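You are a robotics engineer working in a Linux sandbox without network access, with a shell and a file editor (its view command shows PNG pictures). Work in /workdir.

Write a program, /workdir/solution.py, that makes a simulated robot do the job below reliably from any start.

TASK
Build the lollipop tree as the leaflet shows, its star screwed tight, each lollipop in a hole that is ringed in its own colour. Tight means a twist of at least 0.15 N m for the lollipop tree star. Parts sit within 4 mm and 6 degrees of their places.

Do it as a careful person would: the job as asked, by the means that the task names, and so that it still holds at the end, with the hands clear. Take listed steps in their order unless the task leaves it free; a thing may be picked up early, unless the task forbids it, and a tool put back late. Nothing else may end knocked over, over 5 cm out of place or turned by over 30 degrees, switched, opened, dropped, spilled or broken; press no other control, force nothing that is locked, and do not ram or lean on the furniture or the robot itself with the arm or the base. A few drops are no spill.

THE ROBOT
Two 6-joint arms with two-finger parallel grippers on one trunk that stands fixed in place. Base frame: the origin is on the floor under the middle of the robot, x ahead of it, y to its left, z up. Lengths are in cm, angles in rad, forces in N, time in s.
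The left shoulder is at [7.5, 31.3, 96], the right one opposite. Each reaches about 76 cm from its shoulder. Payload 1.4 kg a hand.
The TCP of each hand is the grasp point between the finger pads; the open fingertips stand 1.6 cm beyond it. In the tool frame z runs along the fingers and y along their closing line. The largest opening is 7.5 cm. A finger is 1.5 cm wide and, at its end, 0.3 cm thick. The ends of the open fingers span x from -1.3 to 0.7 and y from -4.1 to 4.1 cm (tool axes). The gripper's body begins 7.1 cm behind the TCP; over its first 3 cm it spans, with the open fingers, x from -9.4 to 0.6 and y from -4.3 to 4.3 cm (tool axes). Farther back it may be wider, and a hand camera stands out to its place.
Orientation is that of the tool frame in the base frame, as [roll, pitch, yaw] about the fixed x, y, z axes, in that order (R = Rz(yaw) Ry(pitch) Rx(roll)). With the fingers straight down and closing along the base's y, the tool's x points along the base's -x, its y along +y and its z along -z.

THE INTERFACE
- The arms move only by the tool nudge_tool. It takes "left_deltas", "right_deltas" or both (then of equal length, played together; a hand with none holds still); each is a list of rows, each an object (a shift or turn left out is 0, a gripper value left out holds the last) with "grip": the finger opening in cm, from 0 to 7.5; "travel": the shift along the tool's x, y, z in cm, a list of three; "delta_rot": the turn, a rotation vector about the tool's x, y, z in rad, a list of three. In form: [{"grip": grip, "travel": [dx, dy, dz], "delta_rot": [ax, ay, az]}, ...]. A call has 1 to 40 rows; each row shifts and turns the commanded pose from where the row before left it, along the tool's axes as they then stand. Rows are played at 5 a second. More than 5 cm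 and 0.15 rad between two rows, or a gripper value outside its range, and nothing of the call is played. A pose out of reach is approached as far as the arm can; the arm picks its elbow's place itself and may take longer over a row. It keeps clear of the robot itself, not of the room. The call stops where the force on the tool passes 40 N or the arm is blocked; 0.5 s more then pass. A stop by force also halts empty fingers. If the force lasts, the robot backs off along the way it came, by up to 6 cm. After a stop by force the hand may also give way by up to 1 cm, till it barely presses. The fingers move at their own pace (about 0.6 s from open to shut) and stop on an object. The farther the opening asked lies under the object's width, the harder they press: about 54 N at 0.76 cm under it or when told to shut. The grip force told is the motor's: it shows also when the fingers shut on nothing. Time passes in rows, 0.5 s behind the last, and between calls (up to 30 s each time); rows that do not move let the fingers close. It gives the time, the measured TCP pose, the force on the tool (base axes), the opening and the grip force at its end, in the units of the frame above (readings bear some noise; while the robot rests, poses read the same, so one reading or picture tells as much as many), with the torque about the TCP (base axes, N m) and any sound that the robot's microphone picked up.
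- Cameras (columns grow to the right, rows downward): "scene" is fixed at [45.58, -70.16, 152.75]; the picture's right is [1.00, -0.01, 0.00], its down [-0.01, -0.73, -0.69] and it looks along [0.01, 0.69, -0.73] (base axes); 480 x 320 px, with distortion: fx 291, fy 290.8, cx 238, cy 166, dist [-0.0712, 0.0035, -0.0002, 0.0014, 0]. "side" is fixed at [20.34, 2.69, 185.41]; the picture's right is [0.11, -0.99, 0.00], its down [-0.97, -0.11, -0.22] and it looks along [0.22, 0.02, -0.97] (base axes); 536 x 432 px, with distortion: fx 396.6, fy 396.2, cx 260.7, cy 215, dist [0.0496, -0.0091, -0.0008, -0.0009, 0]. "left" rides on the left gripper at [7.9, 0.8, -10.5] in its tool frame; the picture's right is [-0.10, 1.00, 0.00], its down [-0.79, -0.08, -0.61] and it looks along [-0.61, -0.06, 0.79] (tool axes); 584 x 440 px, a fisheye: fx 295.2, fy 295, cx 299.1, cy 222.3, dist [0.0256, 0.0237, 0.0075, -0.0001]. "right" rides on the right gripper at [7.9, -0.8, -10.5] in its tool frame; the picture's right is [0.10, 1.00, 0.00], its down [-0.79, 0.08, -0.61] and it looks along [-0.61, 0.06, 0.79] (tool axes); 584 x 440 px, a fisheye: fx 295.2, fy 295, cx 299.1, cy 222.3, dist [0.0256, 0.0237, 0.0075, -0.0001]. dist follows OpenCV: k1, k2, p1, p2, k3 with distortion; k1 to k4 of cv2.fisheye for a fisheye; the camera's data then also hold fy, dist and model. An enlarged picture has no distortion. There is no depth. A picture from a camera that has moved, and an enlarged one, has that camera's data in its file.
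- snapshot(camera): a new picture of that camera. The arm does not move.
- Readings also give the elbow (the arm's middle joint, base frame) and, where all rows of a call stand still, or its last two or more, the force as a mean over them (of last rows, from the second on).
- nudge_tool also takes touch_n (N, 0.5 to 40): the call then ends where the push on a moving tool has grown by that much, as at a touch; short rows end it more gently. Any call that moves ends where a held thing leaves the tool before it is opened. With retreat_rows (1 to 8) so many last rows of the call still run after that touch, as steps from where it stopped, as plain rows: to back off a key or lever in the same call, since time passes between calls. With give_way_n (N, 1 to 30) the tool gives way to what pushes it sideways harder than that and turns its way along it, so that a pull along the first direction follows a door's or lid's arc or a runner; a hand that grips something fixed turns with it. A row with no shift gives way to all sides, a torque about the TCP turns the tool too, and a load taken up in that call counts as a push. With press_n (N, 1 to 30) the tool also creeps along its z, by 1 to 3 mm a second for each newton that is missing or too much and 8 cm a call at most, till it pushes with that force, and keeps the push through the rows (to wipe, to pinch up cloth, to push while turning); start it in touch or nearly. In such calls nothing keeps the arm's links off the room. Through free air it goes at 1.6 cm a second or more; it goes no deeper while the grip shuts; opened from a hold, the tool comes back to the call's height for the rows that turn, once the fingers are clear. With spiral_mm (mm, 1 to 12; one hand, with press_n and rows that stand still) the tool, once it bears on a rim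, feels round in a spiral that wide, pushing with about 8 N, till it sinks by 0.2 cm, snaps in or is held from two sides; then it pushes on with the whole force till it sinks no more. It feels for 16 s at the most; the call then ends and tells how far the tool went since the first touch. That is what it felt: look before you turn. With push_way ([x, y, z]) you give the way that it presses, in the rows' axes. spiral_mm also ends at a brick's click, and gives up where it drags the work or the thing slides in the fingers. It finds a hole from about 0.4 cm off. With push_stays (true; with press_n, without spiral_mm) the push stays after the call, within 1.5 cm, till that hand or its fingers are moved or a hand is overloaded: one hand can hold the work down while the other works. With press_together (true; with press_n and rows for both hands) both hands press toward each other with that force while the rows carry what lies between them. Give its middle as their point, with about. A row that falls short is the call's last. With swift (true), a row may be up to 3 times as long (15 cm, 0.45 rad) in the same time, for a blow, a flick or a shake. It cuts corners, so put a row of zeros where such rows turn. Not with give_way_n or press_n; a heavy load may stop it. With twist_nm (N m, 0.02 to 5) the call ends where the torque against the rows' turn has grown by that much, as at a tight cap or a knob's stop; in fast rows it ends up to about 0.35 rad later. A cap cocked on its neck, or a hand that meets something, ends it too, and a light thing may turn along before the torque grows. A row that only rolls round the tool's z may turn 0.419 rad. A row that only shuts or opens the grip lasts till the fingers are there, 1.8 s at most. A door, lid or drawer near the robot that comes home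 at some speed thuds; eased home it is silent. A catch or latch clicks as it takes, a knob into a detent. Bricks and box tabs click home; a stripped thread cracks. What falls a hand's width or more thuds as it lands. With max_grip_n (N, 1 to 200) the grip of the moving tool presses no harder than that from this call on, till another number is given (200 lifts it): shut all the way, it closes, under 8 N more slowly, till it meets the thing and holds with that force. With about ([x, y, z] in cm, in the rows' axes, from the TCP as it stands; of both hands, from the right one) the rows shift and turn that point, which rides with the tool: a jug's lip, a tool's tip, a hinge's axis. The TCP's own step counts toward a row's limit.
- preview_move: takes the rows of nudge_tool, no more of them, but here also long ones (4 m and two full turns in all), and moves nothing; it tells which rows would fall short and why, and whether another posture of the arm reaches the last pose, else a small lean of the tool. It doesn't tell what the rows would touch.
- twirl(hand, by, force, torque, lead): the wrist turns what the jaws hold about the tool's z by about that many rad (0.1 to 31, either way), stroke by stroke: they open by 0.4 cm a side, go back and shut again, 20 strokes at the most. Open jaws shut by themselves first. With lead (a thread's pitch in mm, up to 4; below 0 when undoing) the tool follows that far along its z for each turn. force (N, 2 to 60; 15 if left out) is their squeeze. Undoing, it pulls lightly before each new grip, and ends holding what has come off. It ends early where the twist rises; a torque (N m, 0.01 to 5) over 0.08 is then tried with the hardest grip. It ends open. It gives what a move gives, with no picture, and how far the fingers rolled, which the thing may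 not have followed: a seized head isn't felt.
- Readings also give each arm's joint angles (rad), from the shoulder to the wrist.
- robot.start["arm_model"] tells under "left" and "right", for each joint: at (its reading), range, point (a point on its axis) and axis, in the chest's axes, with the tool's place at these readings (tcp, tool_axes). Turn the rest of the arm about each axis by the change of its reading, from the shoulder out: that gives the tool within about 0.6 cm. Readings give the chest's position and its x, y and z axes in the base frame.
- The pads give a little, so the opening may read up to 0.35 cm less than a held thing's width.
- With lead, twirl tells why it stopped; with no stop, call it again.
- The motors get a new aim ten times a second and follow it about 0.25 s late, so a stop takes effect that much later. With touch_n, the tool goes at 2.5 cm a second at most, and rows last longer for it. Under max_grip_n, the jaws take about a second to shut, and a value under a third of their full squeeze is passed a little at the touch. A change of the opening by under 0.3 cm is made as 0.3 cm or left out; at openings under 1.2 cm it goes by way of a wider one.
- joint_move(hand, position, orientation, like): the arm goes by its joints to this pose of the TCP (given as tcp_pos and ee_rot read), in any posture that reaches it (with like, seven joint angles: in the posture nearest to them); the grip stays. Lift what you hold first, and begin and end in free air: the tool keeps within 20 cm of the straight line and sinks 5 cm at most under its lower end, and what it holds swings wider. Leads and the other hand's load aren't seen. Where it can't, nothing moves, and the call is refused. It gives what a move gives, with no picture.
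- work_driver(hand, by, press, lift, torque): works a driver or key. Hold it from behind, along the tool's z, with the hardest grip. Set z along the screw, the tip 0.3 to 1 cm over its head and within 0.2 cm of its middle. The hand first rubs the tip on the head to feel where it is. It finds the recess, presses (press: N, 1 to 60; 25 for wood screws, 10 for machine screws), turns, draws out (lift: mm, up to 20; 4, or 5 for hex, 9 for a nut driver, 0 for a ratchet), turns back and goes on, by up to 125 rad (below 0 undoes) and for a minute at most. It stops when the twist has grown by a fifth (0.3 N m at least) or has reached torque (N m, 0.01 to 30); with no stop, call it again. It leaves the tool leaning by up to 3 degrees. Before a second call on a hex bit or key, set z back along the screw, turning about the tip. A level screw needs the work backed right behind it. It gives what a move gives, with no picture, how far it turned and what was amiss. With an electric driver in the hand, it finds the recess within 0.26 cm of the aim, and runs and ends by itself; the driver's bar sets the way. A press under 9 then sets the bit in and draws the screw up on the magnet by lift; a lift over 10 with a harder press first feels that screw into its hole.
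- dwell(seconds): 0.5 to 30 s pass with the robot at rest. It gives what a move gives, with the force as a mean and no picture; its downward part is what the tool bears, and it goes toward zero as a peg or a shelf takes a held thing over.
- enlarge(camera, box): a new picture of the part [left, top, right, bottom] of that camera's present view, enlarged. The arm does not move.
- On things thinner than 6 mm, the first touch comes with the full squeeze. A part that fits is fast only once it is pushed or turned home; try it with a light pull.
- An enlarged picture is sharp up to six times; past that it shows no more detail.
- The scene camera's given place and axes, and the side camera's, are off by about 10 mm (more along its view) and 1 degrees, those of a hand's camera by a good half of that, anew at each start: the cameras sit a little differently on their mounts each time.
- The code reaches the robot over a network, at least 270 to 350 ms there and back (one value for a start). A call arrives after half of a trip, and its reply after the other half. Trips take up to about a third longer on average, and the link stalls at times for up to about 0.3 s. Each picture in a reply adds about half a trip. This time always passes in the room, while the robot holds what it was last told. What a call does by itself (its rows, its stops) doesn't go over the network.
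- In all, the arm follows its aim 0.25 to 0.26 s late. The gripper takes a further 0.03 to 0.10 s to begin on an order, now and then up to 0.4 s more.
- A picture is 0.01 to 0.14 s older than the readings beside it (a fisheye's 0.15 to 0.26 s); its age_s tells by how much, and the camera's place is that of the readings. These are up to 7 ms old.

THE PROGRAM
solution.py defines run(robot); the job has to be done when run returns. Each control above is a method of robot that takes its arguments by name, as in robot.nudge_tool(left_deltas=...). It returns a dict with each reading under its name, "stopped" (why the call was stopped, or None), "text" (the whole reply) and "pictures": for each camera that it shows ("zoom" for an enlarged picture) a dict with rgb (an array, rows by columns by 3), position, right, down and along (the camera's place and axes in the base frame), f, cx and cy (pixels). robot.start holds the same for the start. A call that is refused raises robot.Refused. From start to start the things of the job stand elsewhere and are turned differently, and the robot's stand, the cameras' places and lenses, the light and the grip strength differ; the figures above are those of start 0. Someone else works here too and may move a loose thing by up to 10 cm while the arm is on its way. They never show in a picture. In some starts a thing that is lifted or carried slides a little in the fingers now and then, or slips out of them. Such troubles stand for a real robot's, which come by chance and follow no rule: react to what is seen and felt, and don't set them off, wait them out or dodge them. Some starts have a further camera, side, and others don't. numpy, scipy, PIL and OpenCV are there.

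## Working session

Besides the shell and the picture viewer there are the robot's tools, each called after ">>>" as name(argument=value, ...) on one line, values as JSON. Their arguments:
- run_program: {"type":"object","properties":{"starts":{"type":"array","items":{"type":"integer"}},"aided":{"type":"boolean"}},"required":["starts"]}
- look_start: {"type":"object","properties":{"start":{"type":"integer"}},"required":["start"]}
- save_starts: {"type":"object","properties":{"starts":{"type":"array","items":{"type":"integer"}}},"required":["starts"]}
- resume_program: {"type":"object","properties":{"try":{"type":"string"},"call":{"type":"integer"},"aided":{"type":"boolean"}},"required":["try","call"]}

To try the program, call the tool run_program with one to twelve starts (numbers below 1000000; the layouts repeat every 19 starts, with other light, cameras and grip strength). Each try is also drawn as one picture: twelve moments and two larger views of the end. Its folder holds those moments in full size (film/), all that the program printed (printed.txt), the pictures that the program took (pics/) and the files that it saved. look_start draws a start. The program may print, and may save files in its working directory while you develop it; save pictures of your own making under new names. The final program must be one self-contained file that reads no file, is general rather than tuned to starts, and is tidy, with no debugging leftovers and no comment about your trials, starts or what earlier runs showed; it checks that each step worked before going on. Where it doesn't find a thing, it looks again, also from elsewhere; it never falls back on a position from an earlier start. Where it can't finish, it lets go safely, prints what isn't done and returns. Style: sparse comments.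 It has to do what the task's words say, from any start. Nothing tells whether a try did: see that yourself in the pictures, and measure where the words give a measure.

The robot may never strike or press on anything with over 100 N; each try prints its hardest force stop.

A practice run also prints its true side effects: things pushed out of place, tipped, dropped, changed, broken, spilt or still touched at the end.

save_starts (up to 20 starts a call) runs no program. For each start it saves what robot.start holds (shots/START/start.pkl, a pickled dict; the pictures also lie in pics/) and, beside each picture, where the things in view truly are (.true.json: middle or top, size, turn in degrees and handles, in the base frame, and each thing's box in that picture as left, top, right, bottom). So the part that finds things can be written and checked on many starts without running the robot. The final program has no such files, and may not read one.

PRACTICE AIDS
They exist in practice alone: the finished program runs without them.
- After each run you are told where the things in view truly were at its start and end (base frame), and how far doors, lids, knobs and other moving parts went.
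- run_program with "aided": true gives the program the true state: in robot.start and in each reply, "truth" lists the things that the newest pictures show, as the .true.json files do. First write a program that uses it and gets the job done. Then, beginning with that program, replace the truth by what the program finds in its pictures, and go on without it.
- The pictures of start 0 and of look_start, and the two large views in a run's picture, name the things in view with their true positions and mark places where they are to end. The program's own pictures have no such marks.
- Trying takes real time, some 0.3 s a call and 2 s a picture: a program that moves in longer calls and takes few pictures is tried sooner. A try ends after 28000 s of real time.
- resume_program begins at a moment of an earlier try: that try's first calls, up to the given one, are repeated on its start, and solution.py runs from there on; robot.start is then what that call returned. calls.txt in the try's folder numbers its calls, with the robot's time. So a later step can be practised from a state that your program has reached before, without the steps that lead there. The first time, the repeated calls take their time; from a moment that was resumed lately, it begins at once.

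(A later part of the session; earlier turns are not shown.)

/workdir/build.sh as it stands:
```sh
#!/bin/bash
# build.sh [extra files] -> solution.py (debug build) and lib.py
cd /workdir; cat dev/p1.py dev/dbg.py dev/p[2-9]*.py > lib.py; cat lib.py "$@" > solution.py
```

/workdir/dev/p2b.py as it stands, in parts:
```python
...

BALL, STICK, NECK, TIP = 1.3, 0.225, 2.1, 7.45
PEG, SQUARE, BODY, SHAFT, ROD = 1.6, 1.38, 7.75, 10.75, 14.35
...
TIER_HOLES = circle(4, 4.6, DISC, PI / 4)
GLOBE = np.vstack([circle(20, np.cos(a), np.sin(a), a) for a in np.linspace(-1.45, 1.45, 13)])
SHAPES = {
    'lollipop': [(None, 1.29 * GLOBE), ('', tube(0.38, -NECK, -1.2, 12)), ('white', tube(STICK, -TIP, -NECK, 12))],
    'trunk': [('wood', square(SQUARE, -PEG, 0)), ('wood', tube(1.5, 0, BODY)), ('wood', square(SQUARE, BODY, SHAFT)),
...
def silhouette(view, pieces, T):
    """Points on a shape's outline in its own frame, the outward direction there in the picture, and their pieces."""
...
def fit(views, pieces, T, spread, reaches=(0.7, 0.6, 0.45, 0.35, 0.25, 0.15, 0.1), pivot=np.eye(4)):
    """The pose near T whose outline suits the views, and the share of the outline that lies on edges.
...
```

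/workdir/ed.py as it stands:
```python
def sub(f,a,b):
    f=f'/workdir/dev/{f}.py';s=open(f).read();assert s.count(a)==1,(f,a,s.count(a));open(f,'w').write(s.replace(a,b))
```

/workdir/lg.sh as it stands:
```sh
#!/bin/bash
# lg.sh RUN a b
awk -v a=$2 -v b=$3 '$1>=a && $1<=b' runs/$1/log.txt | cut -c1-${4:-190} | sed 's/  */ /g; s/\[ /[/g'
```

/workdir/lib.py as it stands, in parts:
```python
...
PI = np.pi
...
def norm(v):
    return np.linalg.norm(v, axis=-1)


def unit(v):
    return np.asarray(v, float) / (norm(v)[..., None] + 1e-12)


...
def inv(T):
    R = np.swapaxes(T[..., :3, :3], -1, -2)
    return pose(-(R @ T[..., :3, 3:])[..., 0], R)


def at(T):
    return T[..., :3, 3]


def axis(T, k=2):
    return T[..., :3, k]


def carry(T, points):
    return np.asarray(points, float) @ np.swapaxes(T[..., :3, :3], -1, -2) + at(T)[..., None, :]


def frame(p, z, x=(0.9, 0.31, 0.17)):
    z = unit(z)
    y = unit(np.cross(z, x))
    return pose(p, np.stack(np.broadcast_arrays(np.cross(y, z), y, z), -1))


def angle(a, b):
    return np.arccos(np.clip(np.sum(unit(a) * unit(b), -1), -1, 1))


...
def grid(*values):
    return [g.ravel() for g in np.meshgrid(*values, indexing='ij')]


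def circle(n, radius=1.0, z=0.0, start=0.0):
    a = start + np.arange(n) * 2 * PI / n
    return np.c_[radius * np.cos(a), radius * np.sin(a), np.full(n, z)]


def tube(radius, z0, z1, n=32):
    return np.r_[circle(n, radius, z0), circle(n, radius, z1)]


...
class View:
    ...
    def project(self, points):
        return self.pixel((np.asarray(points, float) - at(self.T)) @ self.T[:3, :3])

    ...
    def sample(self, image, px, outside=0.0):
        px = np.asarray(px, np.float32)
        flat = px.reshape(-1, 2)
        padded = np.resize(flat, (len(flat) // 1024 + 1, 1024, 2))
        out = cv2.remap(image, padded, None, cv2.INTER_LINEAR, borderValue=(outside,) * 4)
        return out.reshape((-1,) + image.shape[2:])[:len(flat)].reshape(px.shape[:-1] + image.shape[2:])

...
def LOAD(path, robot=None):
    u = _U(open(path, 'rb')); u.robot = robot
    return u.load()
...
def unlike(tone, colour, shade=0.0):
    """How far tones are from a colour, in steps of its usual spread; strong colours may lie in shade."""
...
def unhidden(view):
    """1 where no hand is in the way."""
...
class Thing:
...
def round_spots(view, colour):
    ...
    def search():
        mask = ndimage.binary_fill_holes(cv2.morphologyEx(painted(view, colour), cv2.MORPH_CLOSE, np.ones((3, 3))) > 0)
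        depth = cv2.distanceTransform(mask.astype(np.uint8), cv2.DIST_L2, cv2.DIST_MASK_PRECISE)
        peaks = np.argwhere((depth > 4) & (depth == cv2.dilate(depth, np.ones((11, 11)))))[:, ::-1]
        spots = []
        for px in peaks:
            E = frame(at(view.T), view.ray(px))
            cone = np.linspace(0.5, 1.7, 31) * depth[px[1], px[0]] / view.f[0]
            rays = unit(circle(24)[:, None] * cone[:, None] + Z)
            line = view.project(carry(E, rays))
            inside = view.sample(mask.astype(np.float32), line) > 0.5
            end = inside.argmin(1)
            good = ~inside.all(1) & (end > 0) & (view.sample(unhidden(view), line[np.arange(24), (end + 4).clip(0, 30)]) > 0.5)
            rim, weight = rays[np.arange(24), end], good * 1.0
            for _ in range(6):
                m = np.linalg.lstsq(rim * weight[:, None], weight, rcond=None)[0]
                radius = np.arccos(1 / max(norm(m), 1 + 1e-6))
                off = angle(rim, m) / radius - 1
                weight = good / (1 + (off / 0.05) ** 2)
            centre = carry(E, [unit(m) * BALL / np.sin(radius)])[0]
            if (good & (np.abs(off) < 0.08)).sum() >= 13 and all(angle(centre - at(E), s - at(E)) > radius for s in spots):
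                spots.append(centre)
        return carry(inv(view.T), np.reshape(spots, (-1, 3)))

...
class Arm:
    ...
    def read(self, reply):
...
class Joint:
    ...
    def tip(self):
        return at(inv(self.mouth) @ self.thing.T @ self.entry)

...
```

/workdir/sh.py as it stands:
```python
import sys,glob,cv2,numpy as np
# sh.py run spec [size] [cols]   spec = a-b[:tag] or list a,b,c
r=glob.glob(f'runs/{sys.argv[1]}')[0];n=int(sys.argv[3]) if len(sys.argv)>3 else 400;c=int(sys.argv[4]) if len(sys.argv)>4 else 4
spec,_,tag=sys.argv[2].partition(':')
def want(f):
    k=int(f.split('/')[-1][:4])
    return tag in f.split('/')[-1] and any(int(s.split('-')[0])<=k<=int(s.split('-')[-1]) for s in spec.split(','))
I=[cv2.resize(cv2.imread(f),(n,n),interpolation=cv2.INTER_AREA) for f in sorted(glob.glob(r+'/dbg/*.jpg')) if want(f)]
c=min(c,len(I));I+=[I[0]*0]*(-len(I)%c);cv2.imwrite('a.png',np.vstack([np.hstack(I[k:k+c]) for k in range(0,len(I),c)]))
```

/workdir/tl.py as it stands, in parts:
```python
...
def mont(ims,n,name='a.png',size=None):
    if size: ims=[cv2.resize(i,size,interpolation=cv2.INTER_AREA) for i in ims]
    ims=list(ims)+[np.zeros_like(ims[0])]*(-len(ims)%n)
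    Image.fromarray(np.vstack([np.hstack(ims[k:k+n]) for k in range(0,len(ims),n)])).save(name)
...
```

View /workdir/a.png

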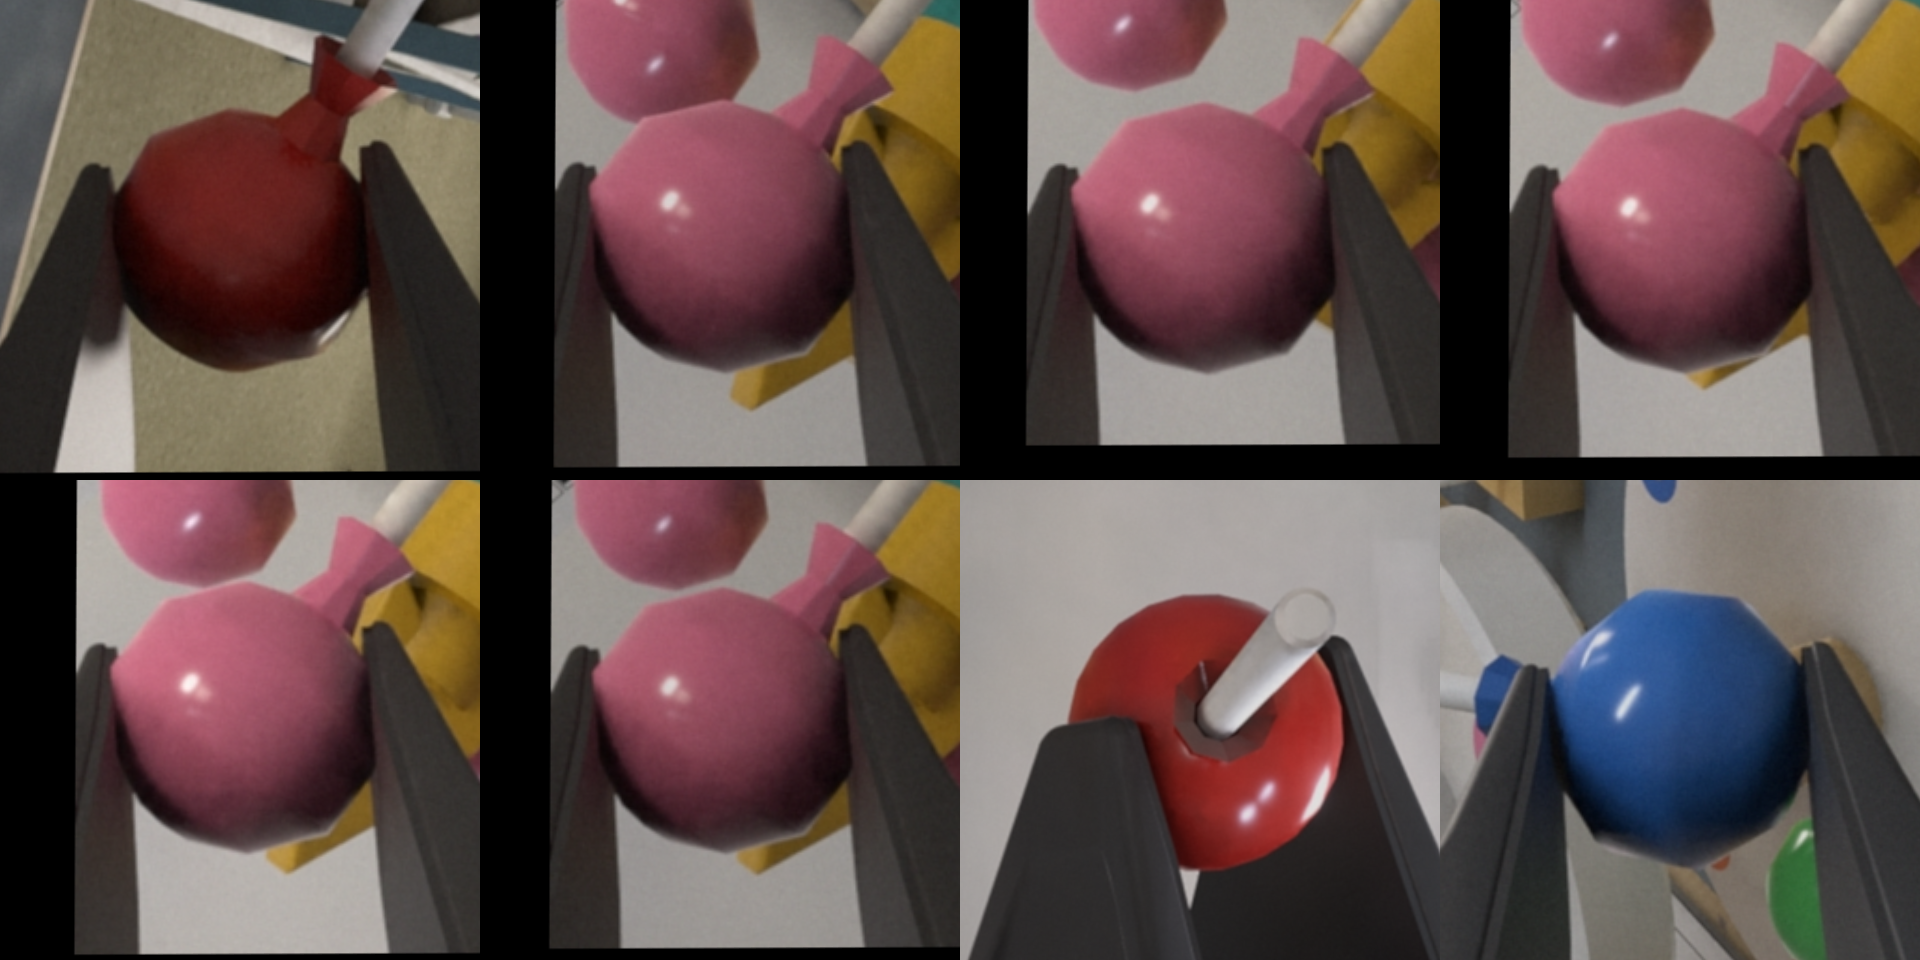

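```bash
cd /workdir; python - <<'E'
from ed import sub
sub('p2b',"BALL, STICK, NECK, TIP = 1.3, 0.225, 2.1, 7.45","BALL, STICK, NECK, TIP = 1.35, 0.19, 2.15, 7.4")
sub('p2b',"GLOBE = np.vstack([circle(20, np.cos(a), np.sin(a), a) for a in np.linspace(-1.45, 1.45, 13)])","GLOBE = np.vstack([circle(36, 1.39 * np.cos(a), 1.4 * np.sin(a)) for a in np.linspace(-PI / 2, PI / 2, 6)])")
sub('p2b',"[(None, 1.29 * GLOBE), ('', tube(0.38, -NECK, -1.2, 12)), ('white', tube(STICK, -TIP, -NECK, 12))]","[(None, GLOBE), ('', tube(0.43, -NECK, -1.2, 12))]")
sub('p2c',"unit(m) * BALL / np.sin(radius)","unit(m) * 0.965 * BALL / np.sin(radius)")
s=open('dev/p2b.py').read()
s+='''

def stick_evidence(view, colour, ball, ways, fine):
    """For each direction from the ball, how much the view speaks for a stick that runs and, if fine, ends there."""
    eye = at(view.T)
    across = unit(np.cross(ways, ball - eye))[:, None]
    length = norm(np.cross(ways, unit(ball + 5 * ways - eye)))

    def look(along, offsets):
        points = ball + ways[:, None] * along[..., None]
        px = view.project(points)
        rays = unit(points - eye)
        beside = norm(np.cross(ball - eye, rays)) > BALL + 0.2
        px = px[:, :, None] + (view.project(points + STICK * across) - px)[:, :, None] * np.array(offsets)[:, None]
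        seen = view.sample(unhidden(view), px).min(-1) * (beside | (norm(points - eye) < norm(ball - eye) - 1.5))
        return view.sample(view.smooth, px, 1.0), view.sample(view.tone, px, -9.0), seen, beside

    def contrast(a, b):
        return np.tanh((norm(a - b) / (norm(a + b) / 2 + 60) / 0.07) ** 2)

    rgb, tone, seen, _ = look(np.linspace(NECK + 0.4, TIP - 0.25, 14), [-1.4, -0.7, 0, 0.7, 1.4])
    white = np.exp(-(norm(tone[..., 1:4, :2]).mean(-1) / 0.33) ** 4) * np.clip(tone[..., 1:4, 2].mean(-1) * 3 + 4, 0, 1)
    left, right = contrast(rgb[..., 0, :], rgb[..., 1, :]), contrast(rgb[..., 3, :], rgb[..., 4, :])
    sides = white * (0.25 * (left + right) + 0.5 * np.sqrt(left * right))
    score = 9 * np.sqrt(length) * (seen * (sides - 0.3)).mean(1)
    _, tone, seen, beside = look(np.array([NECK - 0.15]), [-1.2, 0, 1.2])
    score += (seen * beside)[:, 0] * (3 * np.exp(-(unlike(tone, colour, 1.0) / 3.5) ** 4).mean((1, 2)) - 2)
    if fine:
        bulge = 0.85 * STICK * np.sqrt(1 - length ** 2)
        rgb, _, seen, _ = look(TIP + (bulge[:, None] + np.arange(0.05, -0.9, -0.1)) / np.maximum(length, 0.2)[:, None], [-0.3, 0.3])
        change = contrast(rgb[:, 1:], rgb[:, :-1]).mean(-1) * seen[:, 1:] * seen[:, :-1]
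        score += 1.5 * change[:, 0] - 1.5 * change[:, 2:].max(1) + norm(rgb[:, 0] - rgb[:, 1]).mean(-1) / 300 * seen[:, 0]
    return score


def fit_lollipop(views, pieces, T, spread, sway):
    """The pose near T that suits the views, the share of the ball's outline on edges, and the evidence for the stick.

    spread is the doubt about the ball's place and sway that about the stick's direction."""
    expected, evidence = -axis(T), 0.0

    def best(azimuths, slopes, fine):
        E = frame(0 * Z, at(T) - at(views[-1].T), -axis(T))
        azimuth, slope = grid(azimuths, angle(axis(E), -axis(T)) + slopes)
        ways = np.c_[np.sin(slope) * np.cos(azimuth), np.sin(slope) * np.sin(azimuth), np.cos(slope)] @ E[:3, :3].T
        score = sum(stick_evidence(view, pieces[0][0], at(T), ways, fine) for view in views)
        k = np.argmax(score - np.log1p((angle(ways, expected) / sway) ** 2))
        return frame(at(T), -ways[k], axis(T, 0)), score[k]

    start = T
    T, quality = fit(views, pieces, T, [*spread, 1e-3, 1e-3, 1e-3], (0.8, 0.6, 0.4, 0.25, 0.15))
    for wide in 0.45, PI:
        if evidence < 3:
            T, evidence = best(np.arange(-wide, wide, 0.012), np.arange(-wide, wide, 0.09 + wide / 30), False)
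    for _ in range(2):
        T, evidence = best(np.arange(-0.03, 0.031, 0.005), np.arange(-0.2, 0.2, 0.004), True)
        T, quality = fit(views, pieces, T, [*spread, 1e-3, 1e-3, 1e-3], (0.15, 0.1, 0.08))
    T, evidence = best(np.arange(-0.03, 0.031, 0.003), np.arange(-0.05, 0.05, 0.002), True)
    return T, quality, evidence
'''
open('dev/p2b.py','w').write(s)
E
./build.sh; cat >> tl.py <<'E'
def paint(v,T,tag='',n=380,r=5.0,pc=None):
    im=v.rgb.copy();S=2;im=cv2.resize(im,None,fx=S,fy=S,interpolation=cv2.INTER_CUBIC)
    p,_,_=silhouette(v,[('x',GLOBE),('x',tube(STICK,-TIP,-NECK,24))],T)
    P=(v.project(carry(T,p))+.5)*S-.5
    for a in P: cv2.circle(im,tuple(int(round(c)) for c in a),2,(0,255,0),-1)
    lo,hi=P.min(0),P.max(0);c=(lo+hi)/2;h=max((hi-lo).max()/2*1.25,100)
    im=cv2.resize(cv2.getRectSubPix(im,(int(2*h),int(2*h)),tuple(c)),(n,n),interpolation=cv2.INTER_AREA)
    cv2.putText(im,tag,(4,16),0,.5,(255,255,0),1);return im
E
cat > t4.py <<'E'
from tl import *
L=pickle.load(open('lol.pkl','rb'));R=[];t0=time.time()
for f,_,_,_,col in L[int(sys.argv[1])::int(sys.argv[2])]:
    v,((pc,T),)=LOAD(f)
    N,q,e=fit_lollipop([v],Thing('lollipop',T,col).pieces,T,[.25]*3,.12)
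    R.append((f,N,q,e,at(inv(v.tool)@N),np.degrees(angle(axis(N),axis(T))),paint(v,N,f'{f[14:15]}/{f[20:29]} q{q:.2f} e{e:.1f} a{np.degrees(angle(axis(N),axis(T))):.0f}',320)))
print(len(R),(time.time()-t0)/len(R));pickle.dump(R,open(f'R{sys.argv[1]}.pkl','wb'))
E
export OMP_NUM_THREADS=1 OPENBLAS_NUM_THREADS=1; python t4.py 0 2 & python t4.py 1 2; wait; cat > t5.py <<'E'
from tl import *
R=sorted(pickle.load(open('R0.pkl','rb'))+pickle.load(open('R1.pkl','rb')),key=lambda r:r[0])
print('q',np.percentile([r[2] for r in R],[2,10,25,50,90]),'e',np.percentile([r[3] for r in R],[2,10,25,50,90]))
S=eval(sys.argv[1]);mont([r[-1] for r in S],6)
E
python t5.py "sorted(R,key=lambda r:r[3])[:72:4]"
```

```text
221 0.33254671959855436
222 0.33494935701559253
q [0.25 0.42 0.52 0.66 0.85] e [-0.01  2.11  4.16  6.32  8.7 ]
```

View /workdir/a.png

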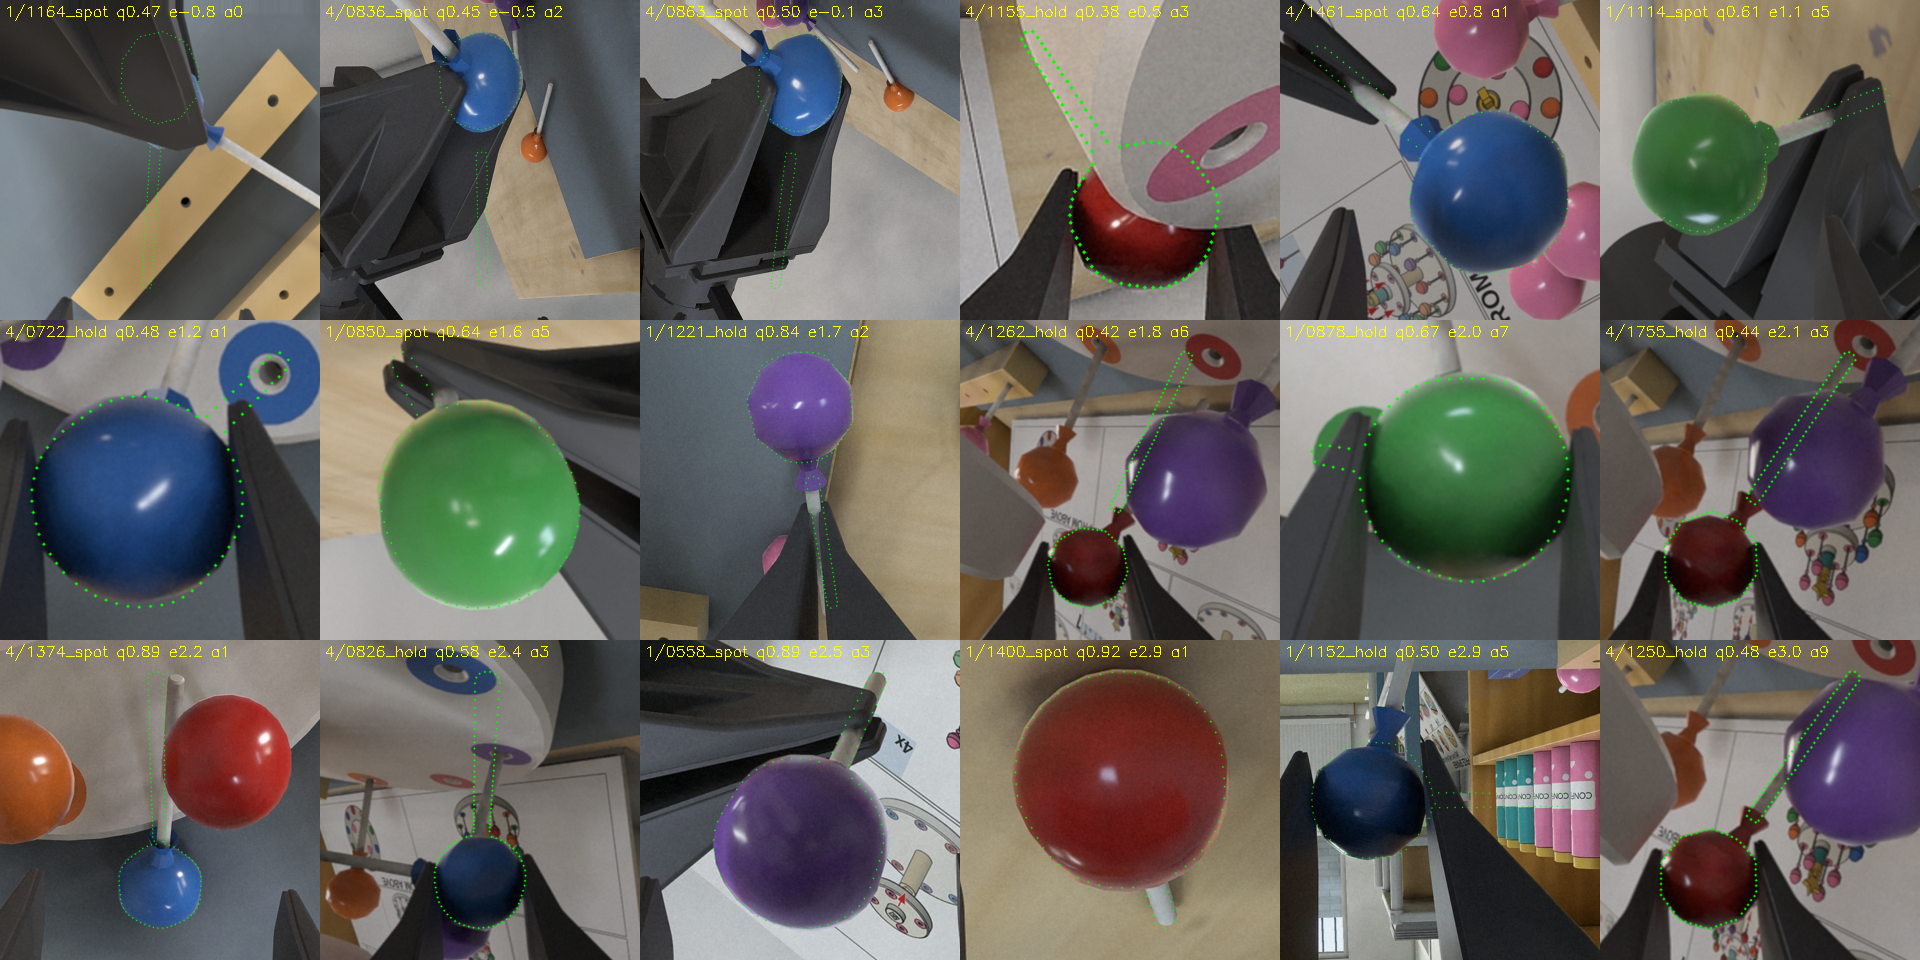

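```bash
cd /workdir; python t5.py "[r for r in R if r[3]>3][5::21][:18]"
```

```text
q [0.25 0.42 0.52 0.66 0.85] e [-0.01  2.11  4.16  6.32  8.7 ]
```

View /workdir/a.png

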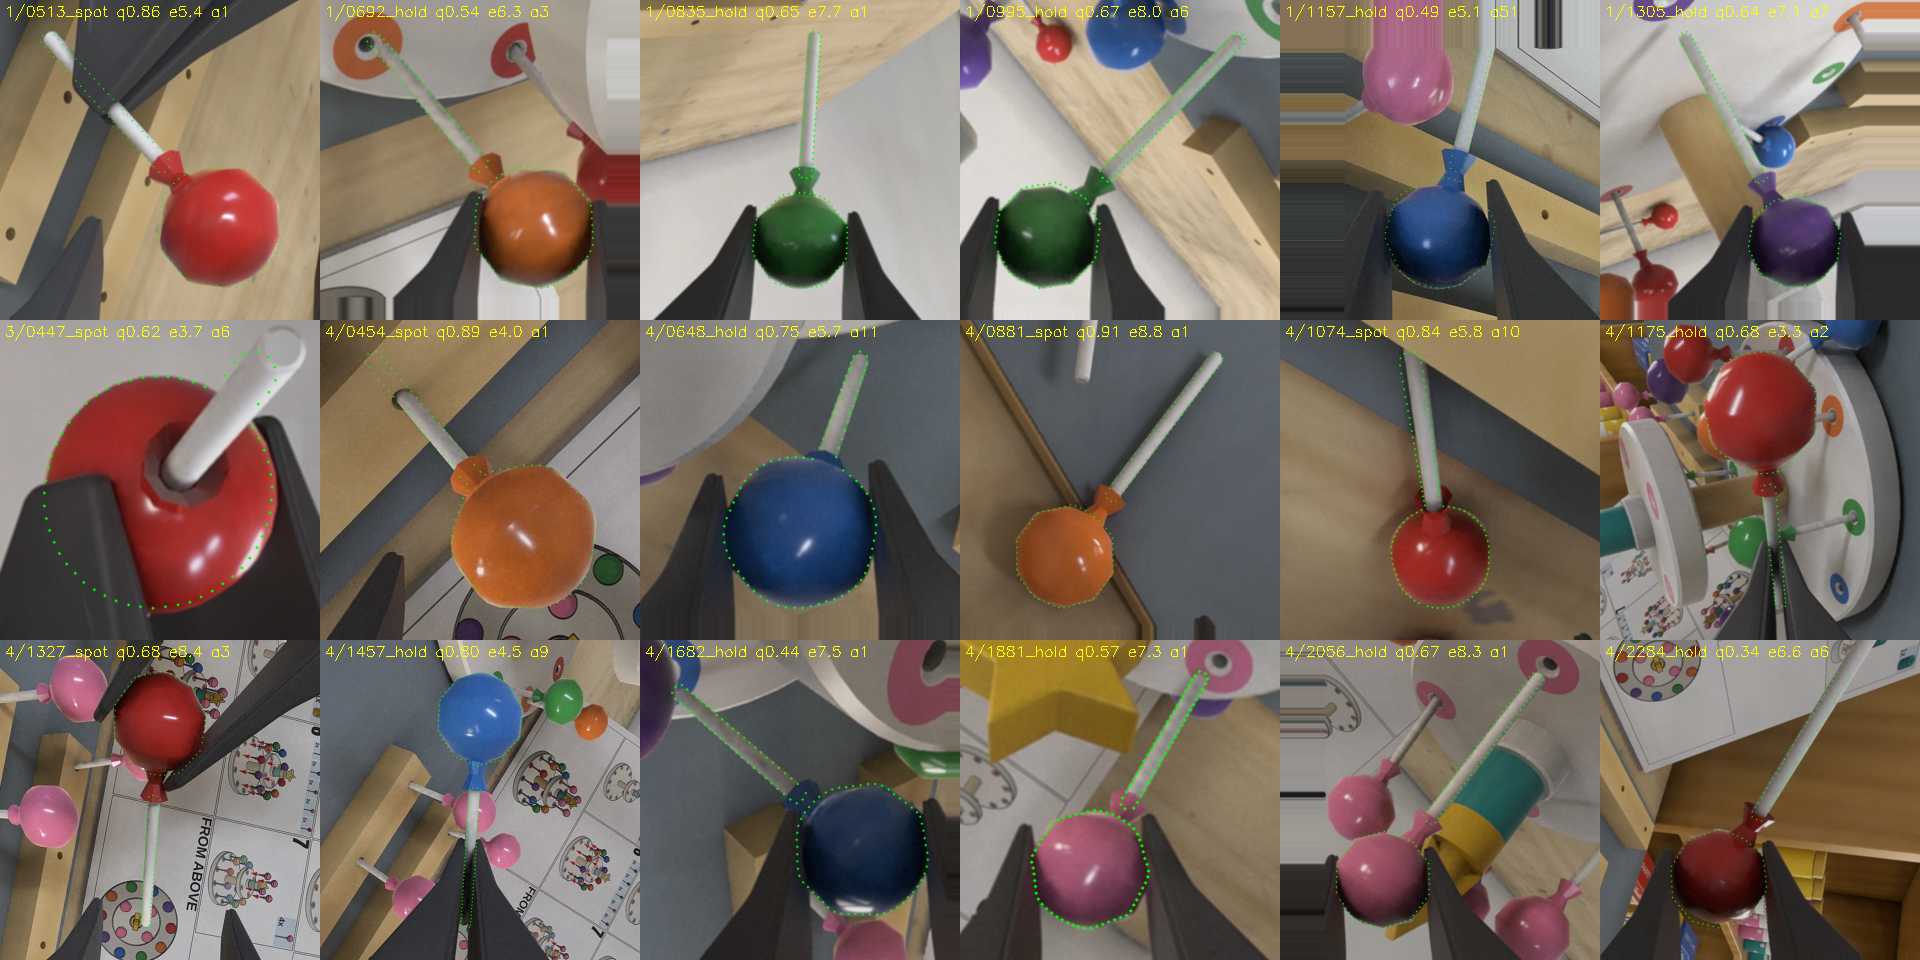

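```bash
cd /workdir; cat > t6.py <<'E'
from tl import *
R=sorted(pickle.load(open('R0.pkl','rb'))+pickle.load(open('R1.pkl','rb')),key=lambda r:r[0])
rows=[]
for f,N,q,e,c,a,_ in R:
    g=f.replace('hold','tree')
    if 'hold' in f and os.path.exists(g):
        v,((pc,T),)=LOAD(f);tip=lambda T:carry(inv(v.T)@T,[-TIP*Z])[0]
        rows.append((f[14]+f[19:24],c,tip(N),tip(T),q,e))
prev=None;D=[];O=[]
for n,c,t,o,q,e in rows:
    if prev is not None and norm(t-prev[0])<.7: D.append(t-prev[0]);O.append(o-prev[1])
    prev=t,o
    if n[0]=='4' and (470<int(n[2:])<720 or 930<int(n[2:])<1070): print(n,'ball',c,'tip(cam)',t,'old',o,round(q,2),round(e,1))
print('new',np.percentile(np.abs(D),[50,80,95],axis=0),'old',np.percentile(np.abs(O),[50,80,95],axis=0))
E
python t6.py
```

```text
4/0473 ball [0.1  0.03 1.28] tip(cam) [-4.67 -6.11 19.  ] old [-4.53 -6.05 19.  ] 0.6 5.9
4/0484 ball [0.15 0.01 1.2 ] tip(cam) [-4.67 -6.08 18.93] old [-4.57 -6.06 18.93] 0.62 6.0
4/0494 ball [0.08 0.09 1.21] tip(cam) [-4.69 -6.08 18.84] old [-4.59 -6.04 18.92] 0.59 6.2
4/0505 ball [0.14 0.   1.21] tip(cam) [-4.75 -6.06 18.9 ] old [-4.64 -6.01 18.87] 0.6 5.8
4/0515 ball [0.09 0.09 1.16] tip(cam) [-4.74 -6.05 18.75] old [-4.66 -6.02 18.84] 0.64 6.3
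4/0528 ball [0.1  0.03 1.19] tip(cam) [-4.79 -6.09 18.76] old [-4.71 -5.97 18.85] 0.64 5.9
4/0538 ball [0.09 0.11 1.09] tip(cam) [-4.8  -6.01 18.62] old [-4.75 -6.01 18.77] 0.54 6.2
4/0548 ball [ 0.15 -0.04  1.21] tip(cam) [-4.92 -6.08 18.75] old [-4.79 -6.01 18.74] 0.53 6.5
4/0558 ball [0.1  0.01 1.2 ] tip(cam) [-4.91 -6.08 18.7 ] old [-4.81 -5.98 18.75] 0.6 5.8
4/0569 ball [ 0.14 -0.01  1.19] tip(cam) [-4.95 -6.04 18.71] old [-4.84 -6.01 18.68] 0.62 6.2
4/0582 ball [ 0.13 -0.02  1.2 ] tip(cam) [-4.97 -6.04 18.71] old [-4.86 -5.99 18.68] 0.45 6.3
4/0605 ball [-0.43 -0.01  0.62] tip(cam) [ 2.17 -5.05 19.6 ] old [ 2.22 -5.38 19.32] 0.59 5.4
4/0616 ball [-0.44 -0.01  0.62] tip(cam) [ 2.18 -4.97 19.66] old [ 2.43 -5.7  18.89] 0.58 5.2
4/0627 ball [-0.44  0.02  0.67] tip(cam) [ 2.44 -6.13 18.47] old [ 2.48 -5.99 18.54] 0.62 3.5
4/0637 ball [-0.47 -0.01  0.67] tip(cam) [ 2.17 -5.01 19.7 ] old [ 2.62 -6.26 18.15] 0.66 5.6
4/0648 ball [-0.46 -0.02  0.66] tip(cam) [ 2.08 -5.03 19.7 ] old [ 2.48 -5.91 18.66] 0.75 5.7
4/0661 ball [-0.43  0.01  0.64] tip(cam) [ 2.25 -5.74 18.96] old [ 2.3  -5.64 19.  ] 0.63 4.8
4/0672 ball [-0.46 -0.01  0.65] tip(cam) [ 2.11 -5.07 19.64] old [ 2.35 -5.82 18.78] 0.66 5.6
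4/0683 ball [-0.45  0.02  0.68] tip(cam) [ 2.4  -6.21 18.39] old [ 2.45 -6.05 18.46] 0.62 3.2
4/0694 ball [-0.48 -0.01  0.68] tip(cam) [ 2.14 -5.   19.73] old [ 2.52 -6.31 18.12] 0.67 5.5
4/0704 ball [-0.46  0.01  0.69] tip(cam) [ 2.36 -5.66 19.07] old [ 2.52 -5.99 18.54] 0.69 4.6
4/0941 ball [-0.07  0.02  0.76] tip(cam) [-0.21 -8.4  15.83] old [-0.23 -8.32 15.77] 0.49 8.3
4/0952 ball [-0.09  0.03  0.8 ] tip(cam) [-0.16 -8.45 15.54] old [-0.19 -8.36 15.53] 0.51 8.4
4/0962 ball [-0.23  0.01  0.71] tip(cam) [-0.11 -8.35 14.88] old [-0.13 -8.41 15.11] 0.37 8.4
4/0972 ball [-0.25  0.02  0.74] tip(cam) [-0.1  -8.35 14.96] old [-0.14 -8.4  15.24] 0.35 8.6
4/0983 ball [-0.23  0.01  0.7 ] tip(cam) [-0.03 -8.35 14.46] old [-0.07 -8.43 14.81] 0.37 8.5
4/0996 ball [-0.22  0.03  0.68] tip(cam) [-0.14 -8.36 14.35] old [-0.02 -8.43 14.25] 0.34 8.5
4/1007 ball [-0.23  0.02  0.68] tip(cam) [-0.01 -8.33 14.18] old [-0.   -8.42 14.1 ] 0.34 8.6
4/1018 ball [-0.23  0.04  0.71] tip(cam) [ 0.   -8.34 14.07] old [ 0.02 -8.41 13.92] 0.36 8.5
4/1029 ball [-0.23  0.04  0.7 ] tip(cam) [ 0.03 -8.32 13.88] old [ 0.06 -8.37 13.5 ] 0.38 8.7
4/1040 ball [-0.2   0.04  0.64] tip(cam) [ 0.06 -8.22 13.2 ] old [ 0.12 -8.24 12.79] 0.32 8.7
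4/1053 ball [-0.14  0.1   0.83] tip(cam) [ 0.06 -8.39 13.28] old [ 0.07 -8.36 13.36] 0.55 8.7
4/1063 ball [-0.24  0.04  0.73] tip(cam) [ 0.1  -8.13 12.75] old [ 0.07 -8.32 13.2 ] 0.37 8.9
new [[0.03 0.03 0.07]
 [0.07 0.07 0.16]
 [0.13 0.14 0.43]] old [[0.04 0.03 0.15]
 [0.08 0.07 0.39]
 [0.16 0.17 0.57]]
```

```bash
cd /workdir; cat > t7.py <<'E'
import re,glob,numpy as np,sys
np.set_printoptions(precision=2,suppress=True,linewidth=170)
for f in sorted(glob.glob('runs/028_start[14]/log.txt')):
    prev=None;G=[]
    for l in open(f):
        if 'setting' in l and G:
            G=np.array(G)
            if len(G)>5: print(f[14],n,len(G),'landing-hover',G[:,:2].mean(0),G[:,:2].std(0),'hover z',G[:,2].mean().round(2),'landing-goal',G[:,3:5].mean(0),G[:,3:5].std(0),'z',G[:,5].mean().round(2))
            G=[]
        m=re.match(r'(\d+)\s+to \[(.*?)\] tip \[(.*?)\]',l)
        if m:
            n=m[1];to,tip=np.array(m[2].split(),float),np.array(m[3].split(),float)
            if to[2]==-.8 and prev is not None and tip[2]>-.4: G.append([*(tip-prev)[:2],prev[2],*(tip-to)[:2],tip[2]])
            prev=tip
E
python t7.py
```

```text
1 645 15 landing-hover [ 0.31 -0.26] [0.11 0.08] hover z 0.43 landing-goal [ 0.24 -0.18] [0.09 0.07] z 0.09
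1 701 15 landing-hover [ 0.23 -0.23] [0.09 0.11] hover z 0.42 landing-goal [ 0.16 -0.17] [0.09 0.08] z 0.02
1 754 12 landing-hover [ 0.22 -0.25] [0.09 0.13] hover z 0.45 landing-goal [ 0.17 -0.18] [0.06 0.07] z 0.02
1 980 15 landing-hover [-0.24  0.19] [0.08 0.05] hover z 0.41 landing-goal [-0.17  0.12] [0.06 0.06] z 0.04
1 1036 15 landing-hover [-0.2   0.15] [0.08 0.08] hover z 0.41 landing-goal [-0.14  0.1 ] [0.09 0.08] z -0.08
1 1091 12 landing-hover [-0.16  0.12] [0.11 0.05] hover z 0.35 landing-goal [-0.11  0.07] [0.09 0.06] z -0.14
1 1335 15 landing-hover [0.21 0.47] [0.07 0.12] hover z 0.37 landing-goal [0.15 0.33] [0.07 0.08] z -0.14
1 1390 9 landing-hover [0.2 0.4] [0.06 0.12] hover z 0.39 landing-goal [0.12 0.26] [0.06 0.1 ] z -0.2
4 524 15 landing-hover [ 0.32 -0.12] [0.12 0.07] hover z 0.54 landing-goal [ 0.26 -0.11] [0.15 0.06] z 0.15
4 578 15 landing-hover [ 0.33 -0.09] [0.17 0.06] hover z 0.44 landing-goal [ 0.25 -0.05] [0.18 0.08] z 0.11
4 657 15 landing-hover [0.25 0.04] [0.1  0.05] hover z 0.52 landing-goal [0.23 0.02] [0.07 0.04] z -0.06
4 713 15 landing-hover [0.2  0.06] [0.14 0.05] hover z 0.51 landing-goal [0.19 0.06] [0.08 0.05] z -0.1
4 992 15 landing-hover [ 0.23 -0.43] [0.06 0.11] hover z 0.48 landing-goal [ 0.18 -0.33] [0.08 0.13] z -0.05
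4 1049 15 landing-hover [ 0.25 -0.47] [0.08 0.11] hover z 0.42 landing-goal [ 0.18 -0.34] [0.04 0.1 ] z -0.12
4 1272 9 landing-hover [0.18 0.18] [0.09 0.09] hover z 0.42 landing-goal [0.12 0.15] [0.05 0.11] z -0.03
4 1526 15 landing-hover [ 0.08 -0.26] [0.04 0.1 ] hover z 0.47 landing-goal [ 0.07 -0.21] [0.09 0.06] z 0.0
4 1579 15 landing-hover [ 0.12 -0.3 ] [0.06 0.12] hover z 0.42 landing-goal [ 0.09 -0.2 ] [0.06 0.09] z -0.01
4 1635 15 landing-hover [ 0.08 -0.3 ] [0.05 0.14] hover z 0.43 landing-goal [ 0.06 -0.22] [0.08 0.1 ] z -0.01
4 1690 15 landing-hover [ 0.09 -0.33] [0.07 0.15] hover z 0.41 landing-goal [ 0.07 -0.24] [0.08 0.13] z 0.01
4 1731 9 landing-hover [ 0.09 -0.35] [0.04 0.11] hover z 0.4 landing-goal [ 0.07 -0.23] [0.05 0.14] z 0.02
4 1842 15 landing-hover [-0.24  0.04] [0.12 0.03] hover z 0.49 landing-goal [-0.2   0.02] [0.08 0.04] z 0.06
4 1906 6 landing-hover [ 0.07 -0.08] [0.03 0.05] hover z 0.5 landing-goal [ 0.09 -0.03] [0.04 0.05] z -0.25
4 2087 15 landing-hover [-0.38  0.01] [0.15 0.04] hover z 0.42 landing-goal [-0.28  0.01] [0.15 0.06] z 0.02
4 2144 15 landing-hover [-0.38  0.02] [0.11 0.03] hover z 0.45 landing-goal [-0.28  0.02] [0.13 0.05] z 0.05
4 2201 15 landing-hover [-0.34  0.03] [0.11 0.06] hover z 0.42 landing-goal [-0.25  0.02] [0.08 0.06] z 0.04
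4 2242 9 landing-hover [-0.43  0.  ] [0.11 0.03] hover z 0.38 landing-goal [-0.31 -0.  ] [0.15 0.05] z 0.03
```

```bash
cd /workdir; ./lg.sh 028_start1 77 110 150; ./lg.sh 028_start1 196 230 150 | grep -v " to "; ./lg.sh 028_start4 126 160 150| grep -v " to "; python sh.py 028_start1 88,91,98,222:tree 400 4; cp a.png b.png; python sh.py 028_start4 127-141 400 4; python - <<'E'
import cv2,numpy as np
a,b=cv2.imread('b.png'),cv2.imread('a.png');w=max(a.shape[1],b.shape[1]);cv2.imwrite('a.png',np.vstack([np.pad(x,((0,0),(0,w-x.shape[1]),(0,0))) for x in (a,b)]))
E
```

```text
78 calibration 169 189 1.04 [43.3 7.16 77.38 -0. ]
78 pick trunk 6.83 right rod [22.77 31.57 75.79] axis in tool [-0.71 0. -0.71] 2.2 153.0
80 spot trunk [-0.11 0.09 0.15] [0.03 -0.17 2.94] q 0.71
82 spot trunk [-0.01 -0.02 0.02] [0. -0.02 0.48] q 0.7
87 take right rod off [-0.12 0.05 -1.29] [0.38 -0.25 0.11]
88 width 0.43 0.6 52.0
88 TROUBLE Trouble('the right arm cannot go straight on')
88 setting 0.11 2.81 least 0.07
89 go right 2 [41.92 4.93 95.15] off 1.8
90 to [0. 0. 0.9] tip [0.29 -0.49 1.07] tilt [-0.34 -0.04 -0.2 ] F [-4.5 -5. -1.2]
91 hold trunk [6.75 -0.03 12.38] [-0.56 0. -0.83] moved [-2.05 -0.03 1.62] 10.95 q 0.53
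91 tree [-0.01 0.09 0.1 ] [-0.01 -0.11 -0. ] q 0.86
92 to [-0.25 0.25 0.85] tip [0.11 0.14 1.37] tilt [7.52 6.53 -0.19] F [-8. -5.5 -4.1]
93 to [-0.25 0.25 0.85] tip [0.11 0.16 1.24] tilt [7.58 6.56 -0.34] F [0.5 1.1 0.9]
94 to [-0.25 0.25 -0.5 ] tip [0.24 0.47 -0.01] tilt [8.05 6.18 -0.3 ] F [2. 1.5 1.9]
95 to [0.45 -0.45 -0.7 ] tip [0.41 0.35 -0.07] tilt [8.67 6.51 -0.08] F [-4.1 -2.2 -0.4]
96 to [0.1 -0.1 -1.2] tip [1.01 0.88 -0.01] tilt [2.24 -1.79 -0.3 ] F [-0.8 -2.1 0.4]
97 to [0. 0. 0.9] tip [0.1 0.08 0.87] tilt [0.4 -0.62 -0.28] F [-3.4 -3.6 -1.4]
98 hold trunk [7.72 -0.14 11.79] [-0.63 0.01 -0.78] moved [0.96 -0.11 -0.6 ] 4.8 q 0.65
98 tree [-0.01 0.1 0.11] [-0.1 -0.01 0.05] q 0.86
99 to [0.25 0.25 0.85] tip [0.18 -0.06 0.21] tilt [7.07 -7.31 -0.52] F [1.8 2.3 -0.9]
100 to [0.25 0.25 0.85] tip [0.14 0.14 0.53] tilt [7.08 -7.3 -0.35] F [-1.6 -1. -2.4]
101 to [0.25 0.25 -0.5 ] tip [0.41 0.44 0.02] tilt [7.49 -7.69 -0.27] F [2.3 3. -0.2]
102 to [-0.45 -0.45 -0.7 ] tip [0.12 0.12 -0.2 ] tilt [7.9 -8.05 -0.27] F [4.4 5.8 -0.7]
103 to [-0.1 -0.1 -1.2] tip [0.18 0.24 -0.22] tilt [0.33 -1.15 -0.39] F [-7.5 -7.6 -1.1]
104 to [0. 0. 0.9] tip [0.12 0.19 1.32] tilt [-0.03 -0.7 -0.39] F [-4.7 -4.5 -2.7]
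105 hold trunk [7.86 -0.24 11.7 ] [-0.64 0.02 -0.77] moved [0.14 -0.1 -0.09] 0.93 q 0.63
105 tree [-0.01 0.1 0.13] [-0. -0.09 0.05] q 0.81
106 to [0.35 0.08 0.85] tip [0.25 0.27 0.77] tilt [6.96 -7.28 -0.08] F [5. 5. -1.2]
107 to [0.35 0.08 0.85] tip [0.26 0.2 0.83] tilt [6.96 -7.29 -0.13] F [1.4 1.8 -0.8]
108 to [0.35 0.08 -0.5 ] tip [0.54 0.26 0.14] tilt [7.46 -7.76 -0.27] F [-0.4 -0.3 -0.9]
109 to [-0.35 -0.62 -0.7 ] tip [0.16 -0.07 -0.09] tilt [7.84 -8.01 -0.16] F [1.8 1.9 -0.8]
110 to [-0. -0.27 -1.2 ] tip [0.19 0.08 -0.27] tilt [0.53 -0.83 -0.02] F [-5.8 -6. -1.3]
196 TROUBLE Trouble('the trunk does not go in')
196 setting 0.03 2.81 least 0.07
199 hold trunk [11.17 -0.2 7.67] [-0.88 0.02 -0.47] moved [0.63 0.05 -1.05] 5.11 q 0.62
199 tree [0.03 0.13 0.1 ] [-0.1 0. -0.05] q 0.75
206 hold trunk [11.22 -0.28 7.57] [-0.89 0.02 -0.46] moved [0.05 -0.07 -0.1 ] 0.56 q 0.68
206 tree [-0.01 0.13 0.1 ] [0.05 -0.12 -0.04] q 0.72
213 hold trunk [11.42 -0.24 7.15] [-0.9 0.02 -0.43] moved [0.2 0.04 -0.43] 2.08 q 0.64
213 tree [0.04 0.15 0.09] [0.06 -0.11 -0.05] q 0.72
220 hold trunk [11.49 -0.21 6.99] [-0.91 0.02 -0.41] moved [0.07 0.03 -0.16] 1.15 q 0.89
220 tree [0.02 0.14 0.11] [0.01 -0.04 0. ] q 0.77
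230 spot trunk [0.01 -0.14 -0.26] [-0.38 1.8 1.54] q 0.92
230 left [0.14 -0.11 -0.26] [0.03 0.01 1. ] ([43.5, 7.0, 83.6], 0, 2.0) 448.7
230 FILLED trunk [0. 0. 0.] 448.7
230 pick tier 1.03 left hub [32.28 38.26 75.12] axis in tool [-0.34 0. -0.94] 4.9 448.7
126 spot tier [-0.08 -0.06 0.13] [-0.06 -0.21 -0.33] q 0.97
126 left [-0.08 -0.06 0.13] [-0. 0. 1.] ([48.5, 2.0, 86.5], 0, 180.0) 262.1
126 FILLED tier [0. 0. 10.75] 262.1
126 pick bead 2.91 left side [39.36 -15.71 75.07] axis in tool [-0.5 0. -0.87] 4.4 262.1
128 spot bead [0. 0.05 0.12] [-0.12 -0.02 -0. ] q 0.94
130 spot bead [-0.01 0.01 0.01] [-0.05 0.04 -0. ] q 0.48
135 take left side off [-0.08 -0.07 -0.02] [0.05 -0.61 -0.14]
136 width 0.03 2.8 0.1
138 pick bead 2.67 right side [39.35 -15.66 75.2 ] axis in tool [-0.5 0. -0.87] 4.4 285.8
141 spot bead [0.01 0.01 0.01] [-0.01 -0. -0. ] q 0.0
141 TROUBLE Lost('the bead got lost')
149 found bead [36.59 -6.44 75.01] [0.02 0.02 1. ]
149 pick bead 2.89 left side [36.59 -6.44 75.01] axis in tool [-0.34 0. -0.94] 4.4 312.5
152 spot bead [-0.01 -0.08 0.13] [0.54 0.07 -0.01] q 0.94
154 spot bead [-0.01 0.01 0.03] [0.22 -0.14 -0. ] q 0.97
159 take left side off [-0.01 0.02 0.03] [0.45 0.22 -0.28]
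160 width 2.7 2.8 30.5
```

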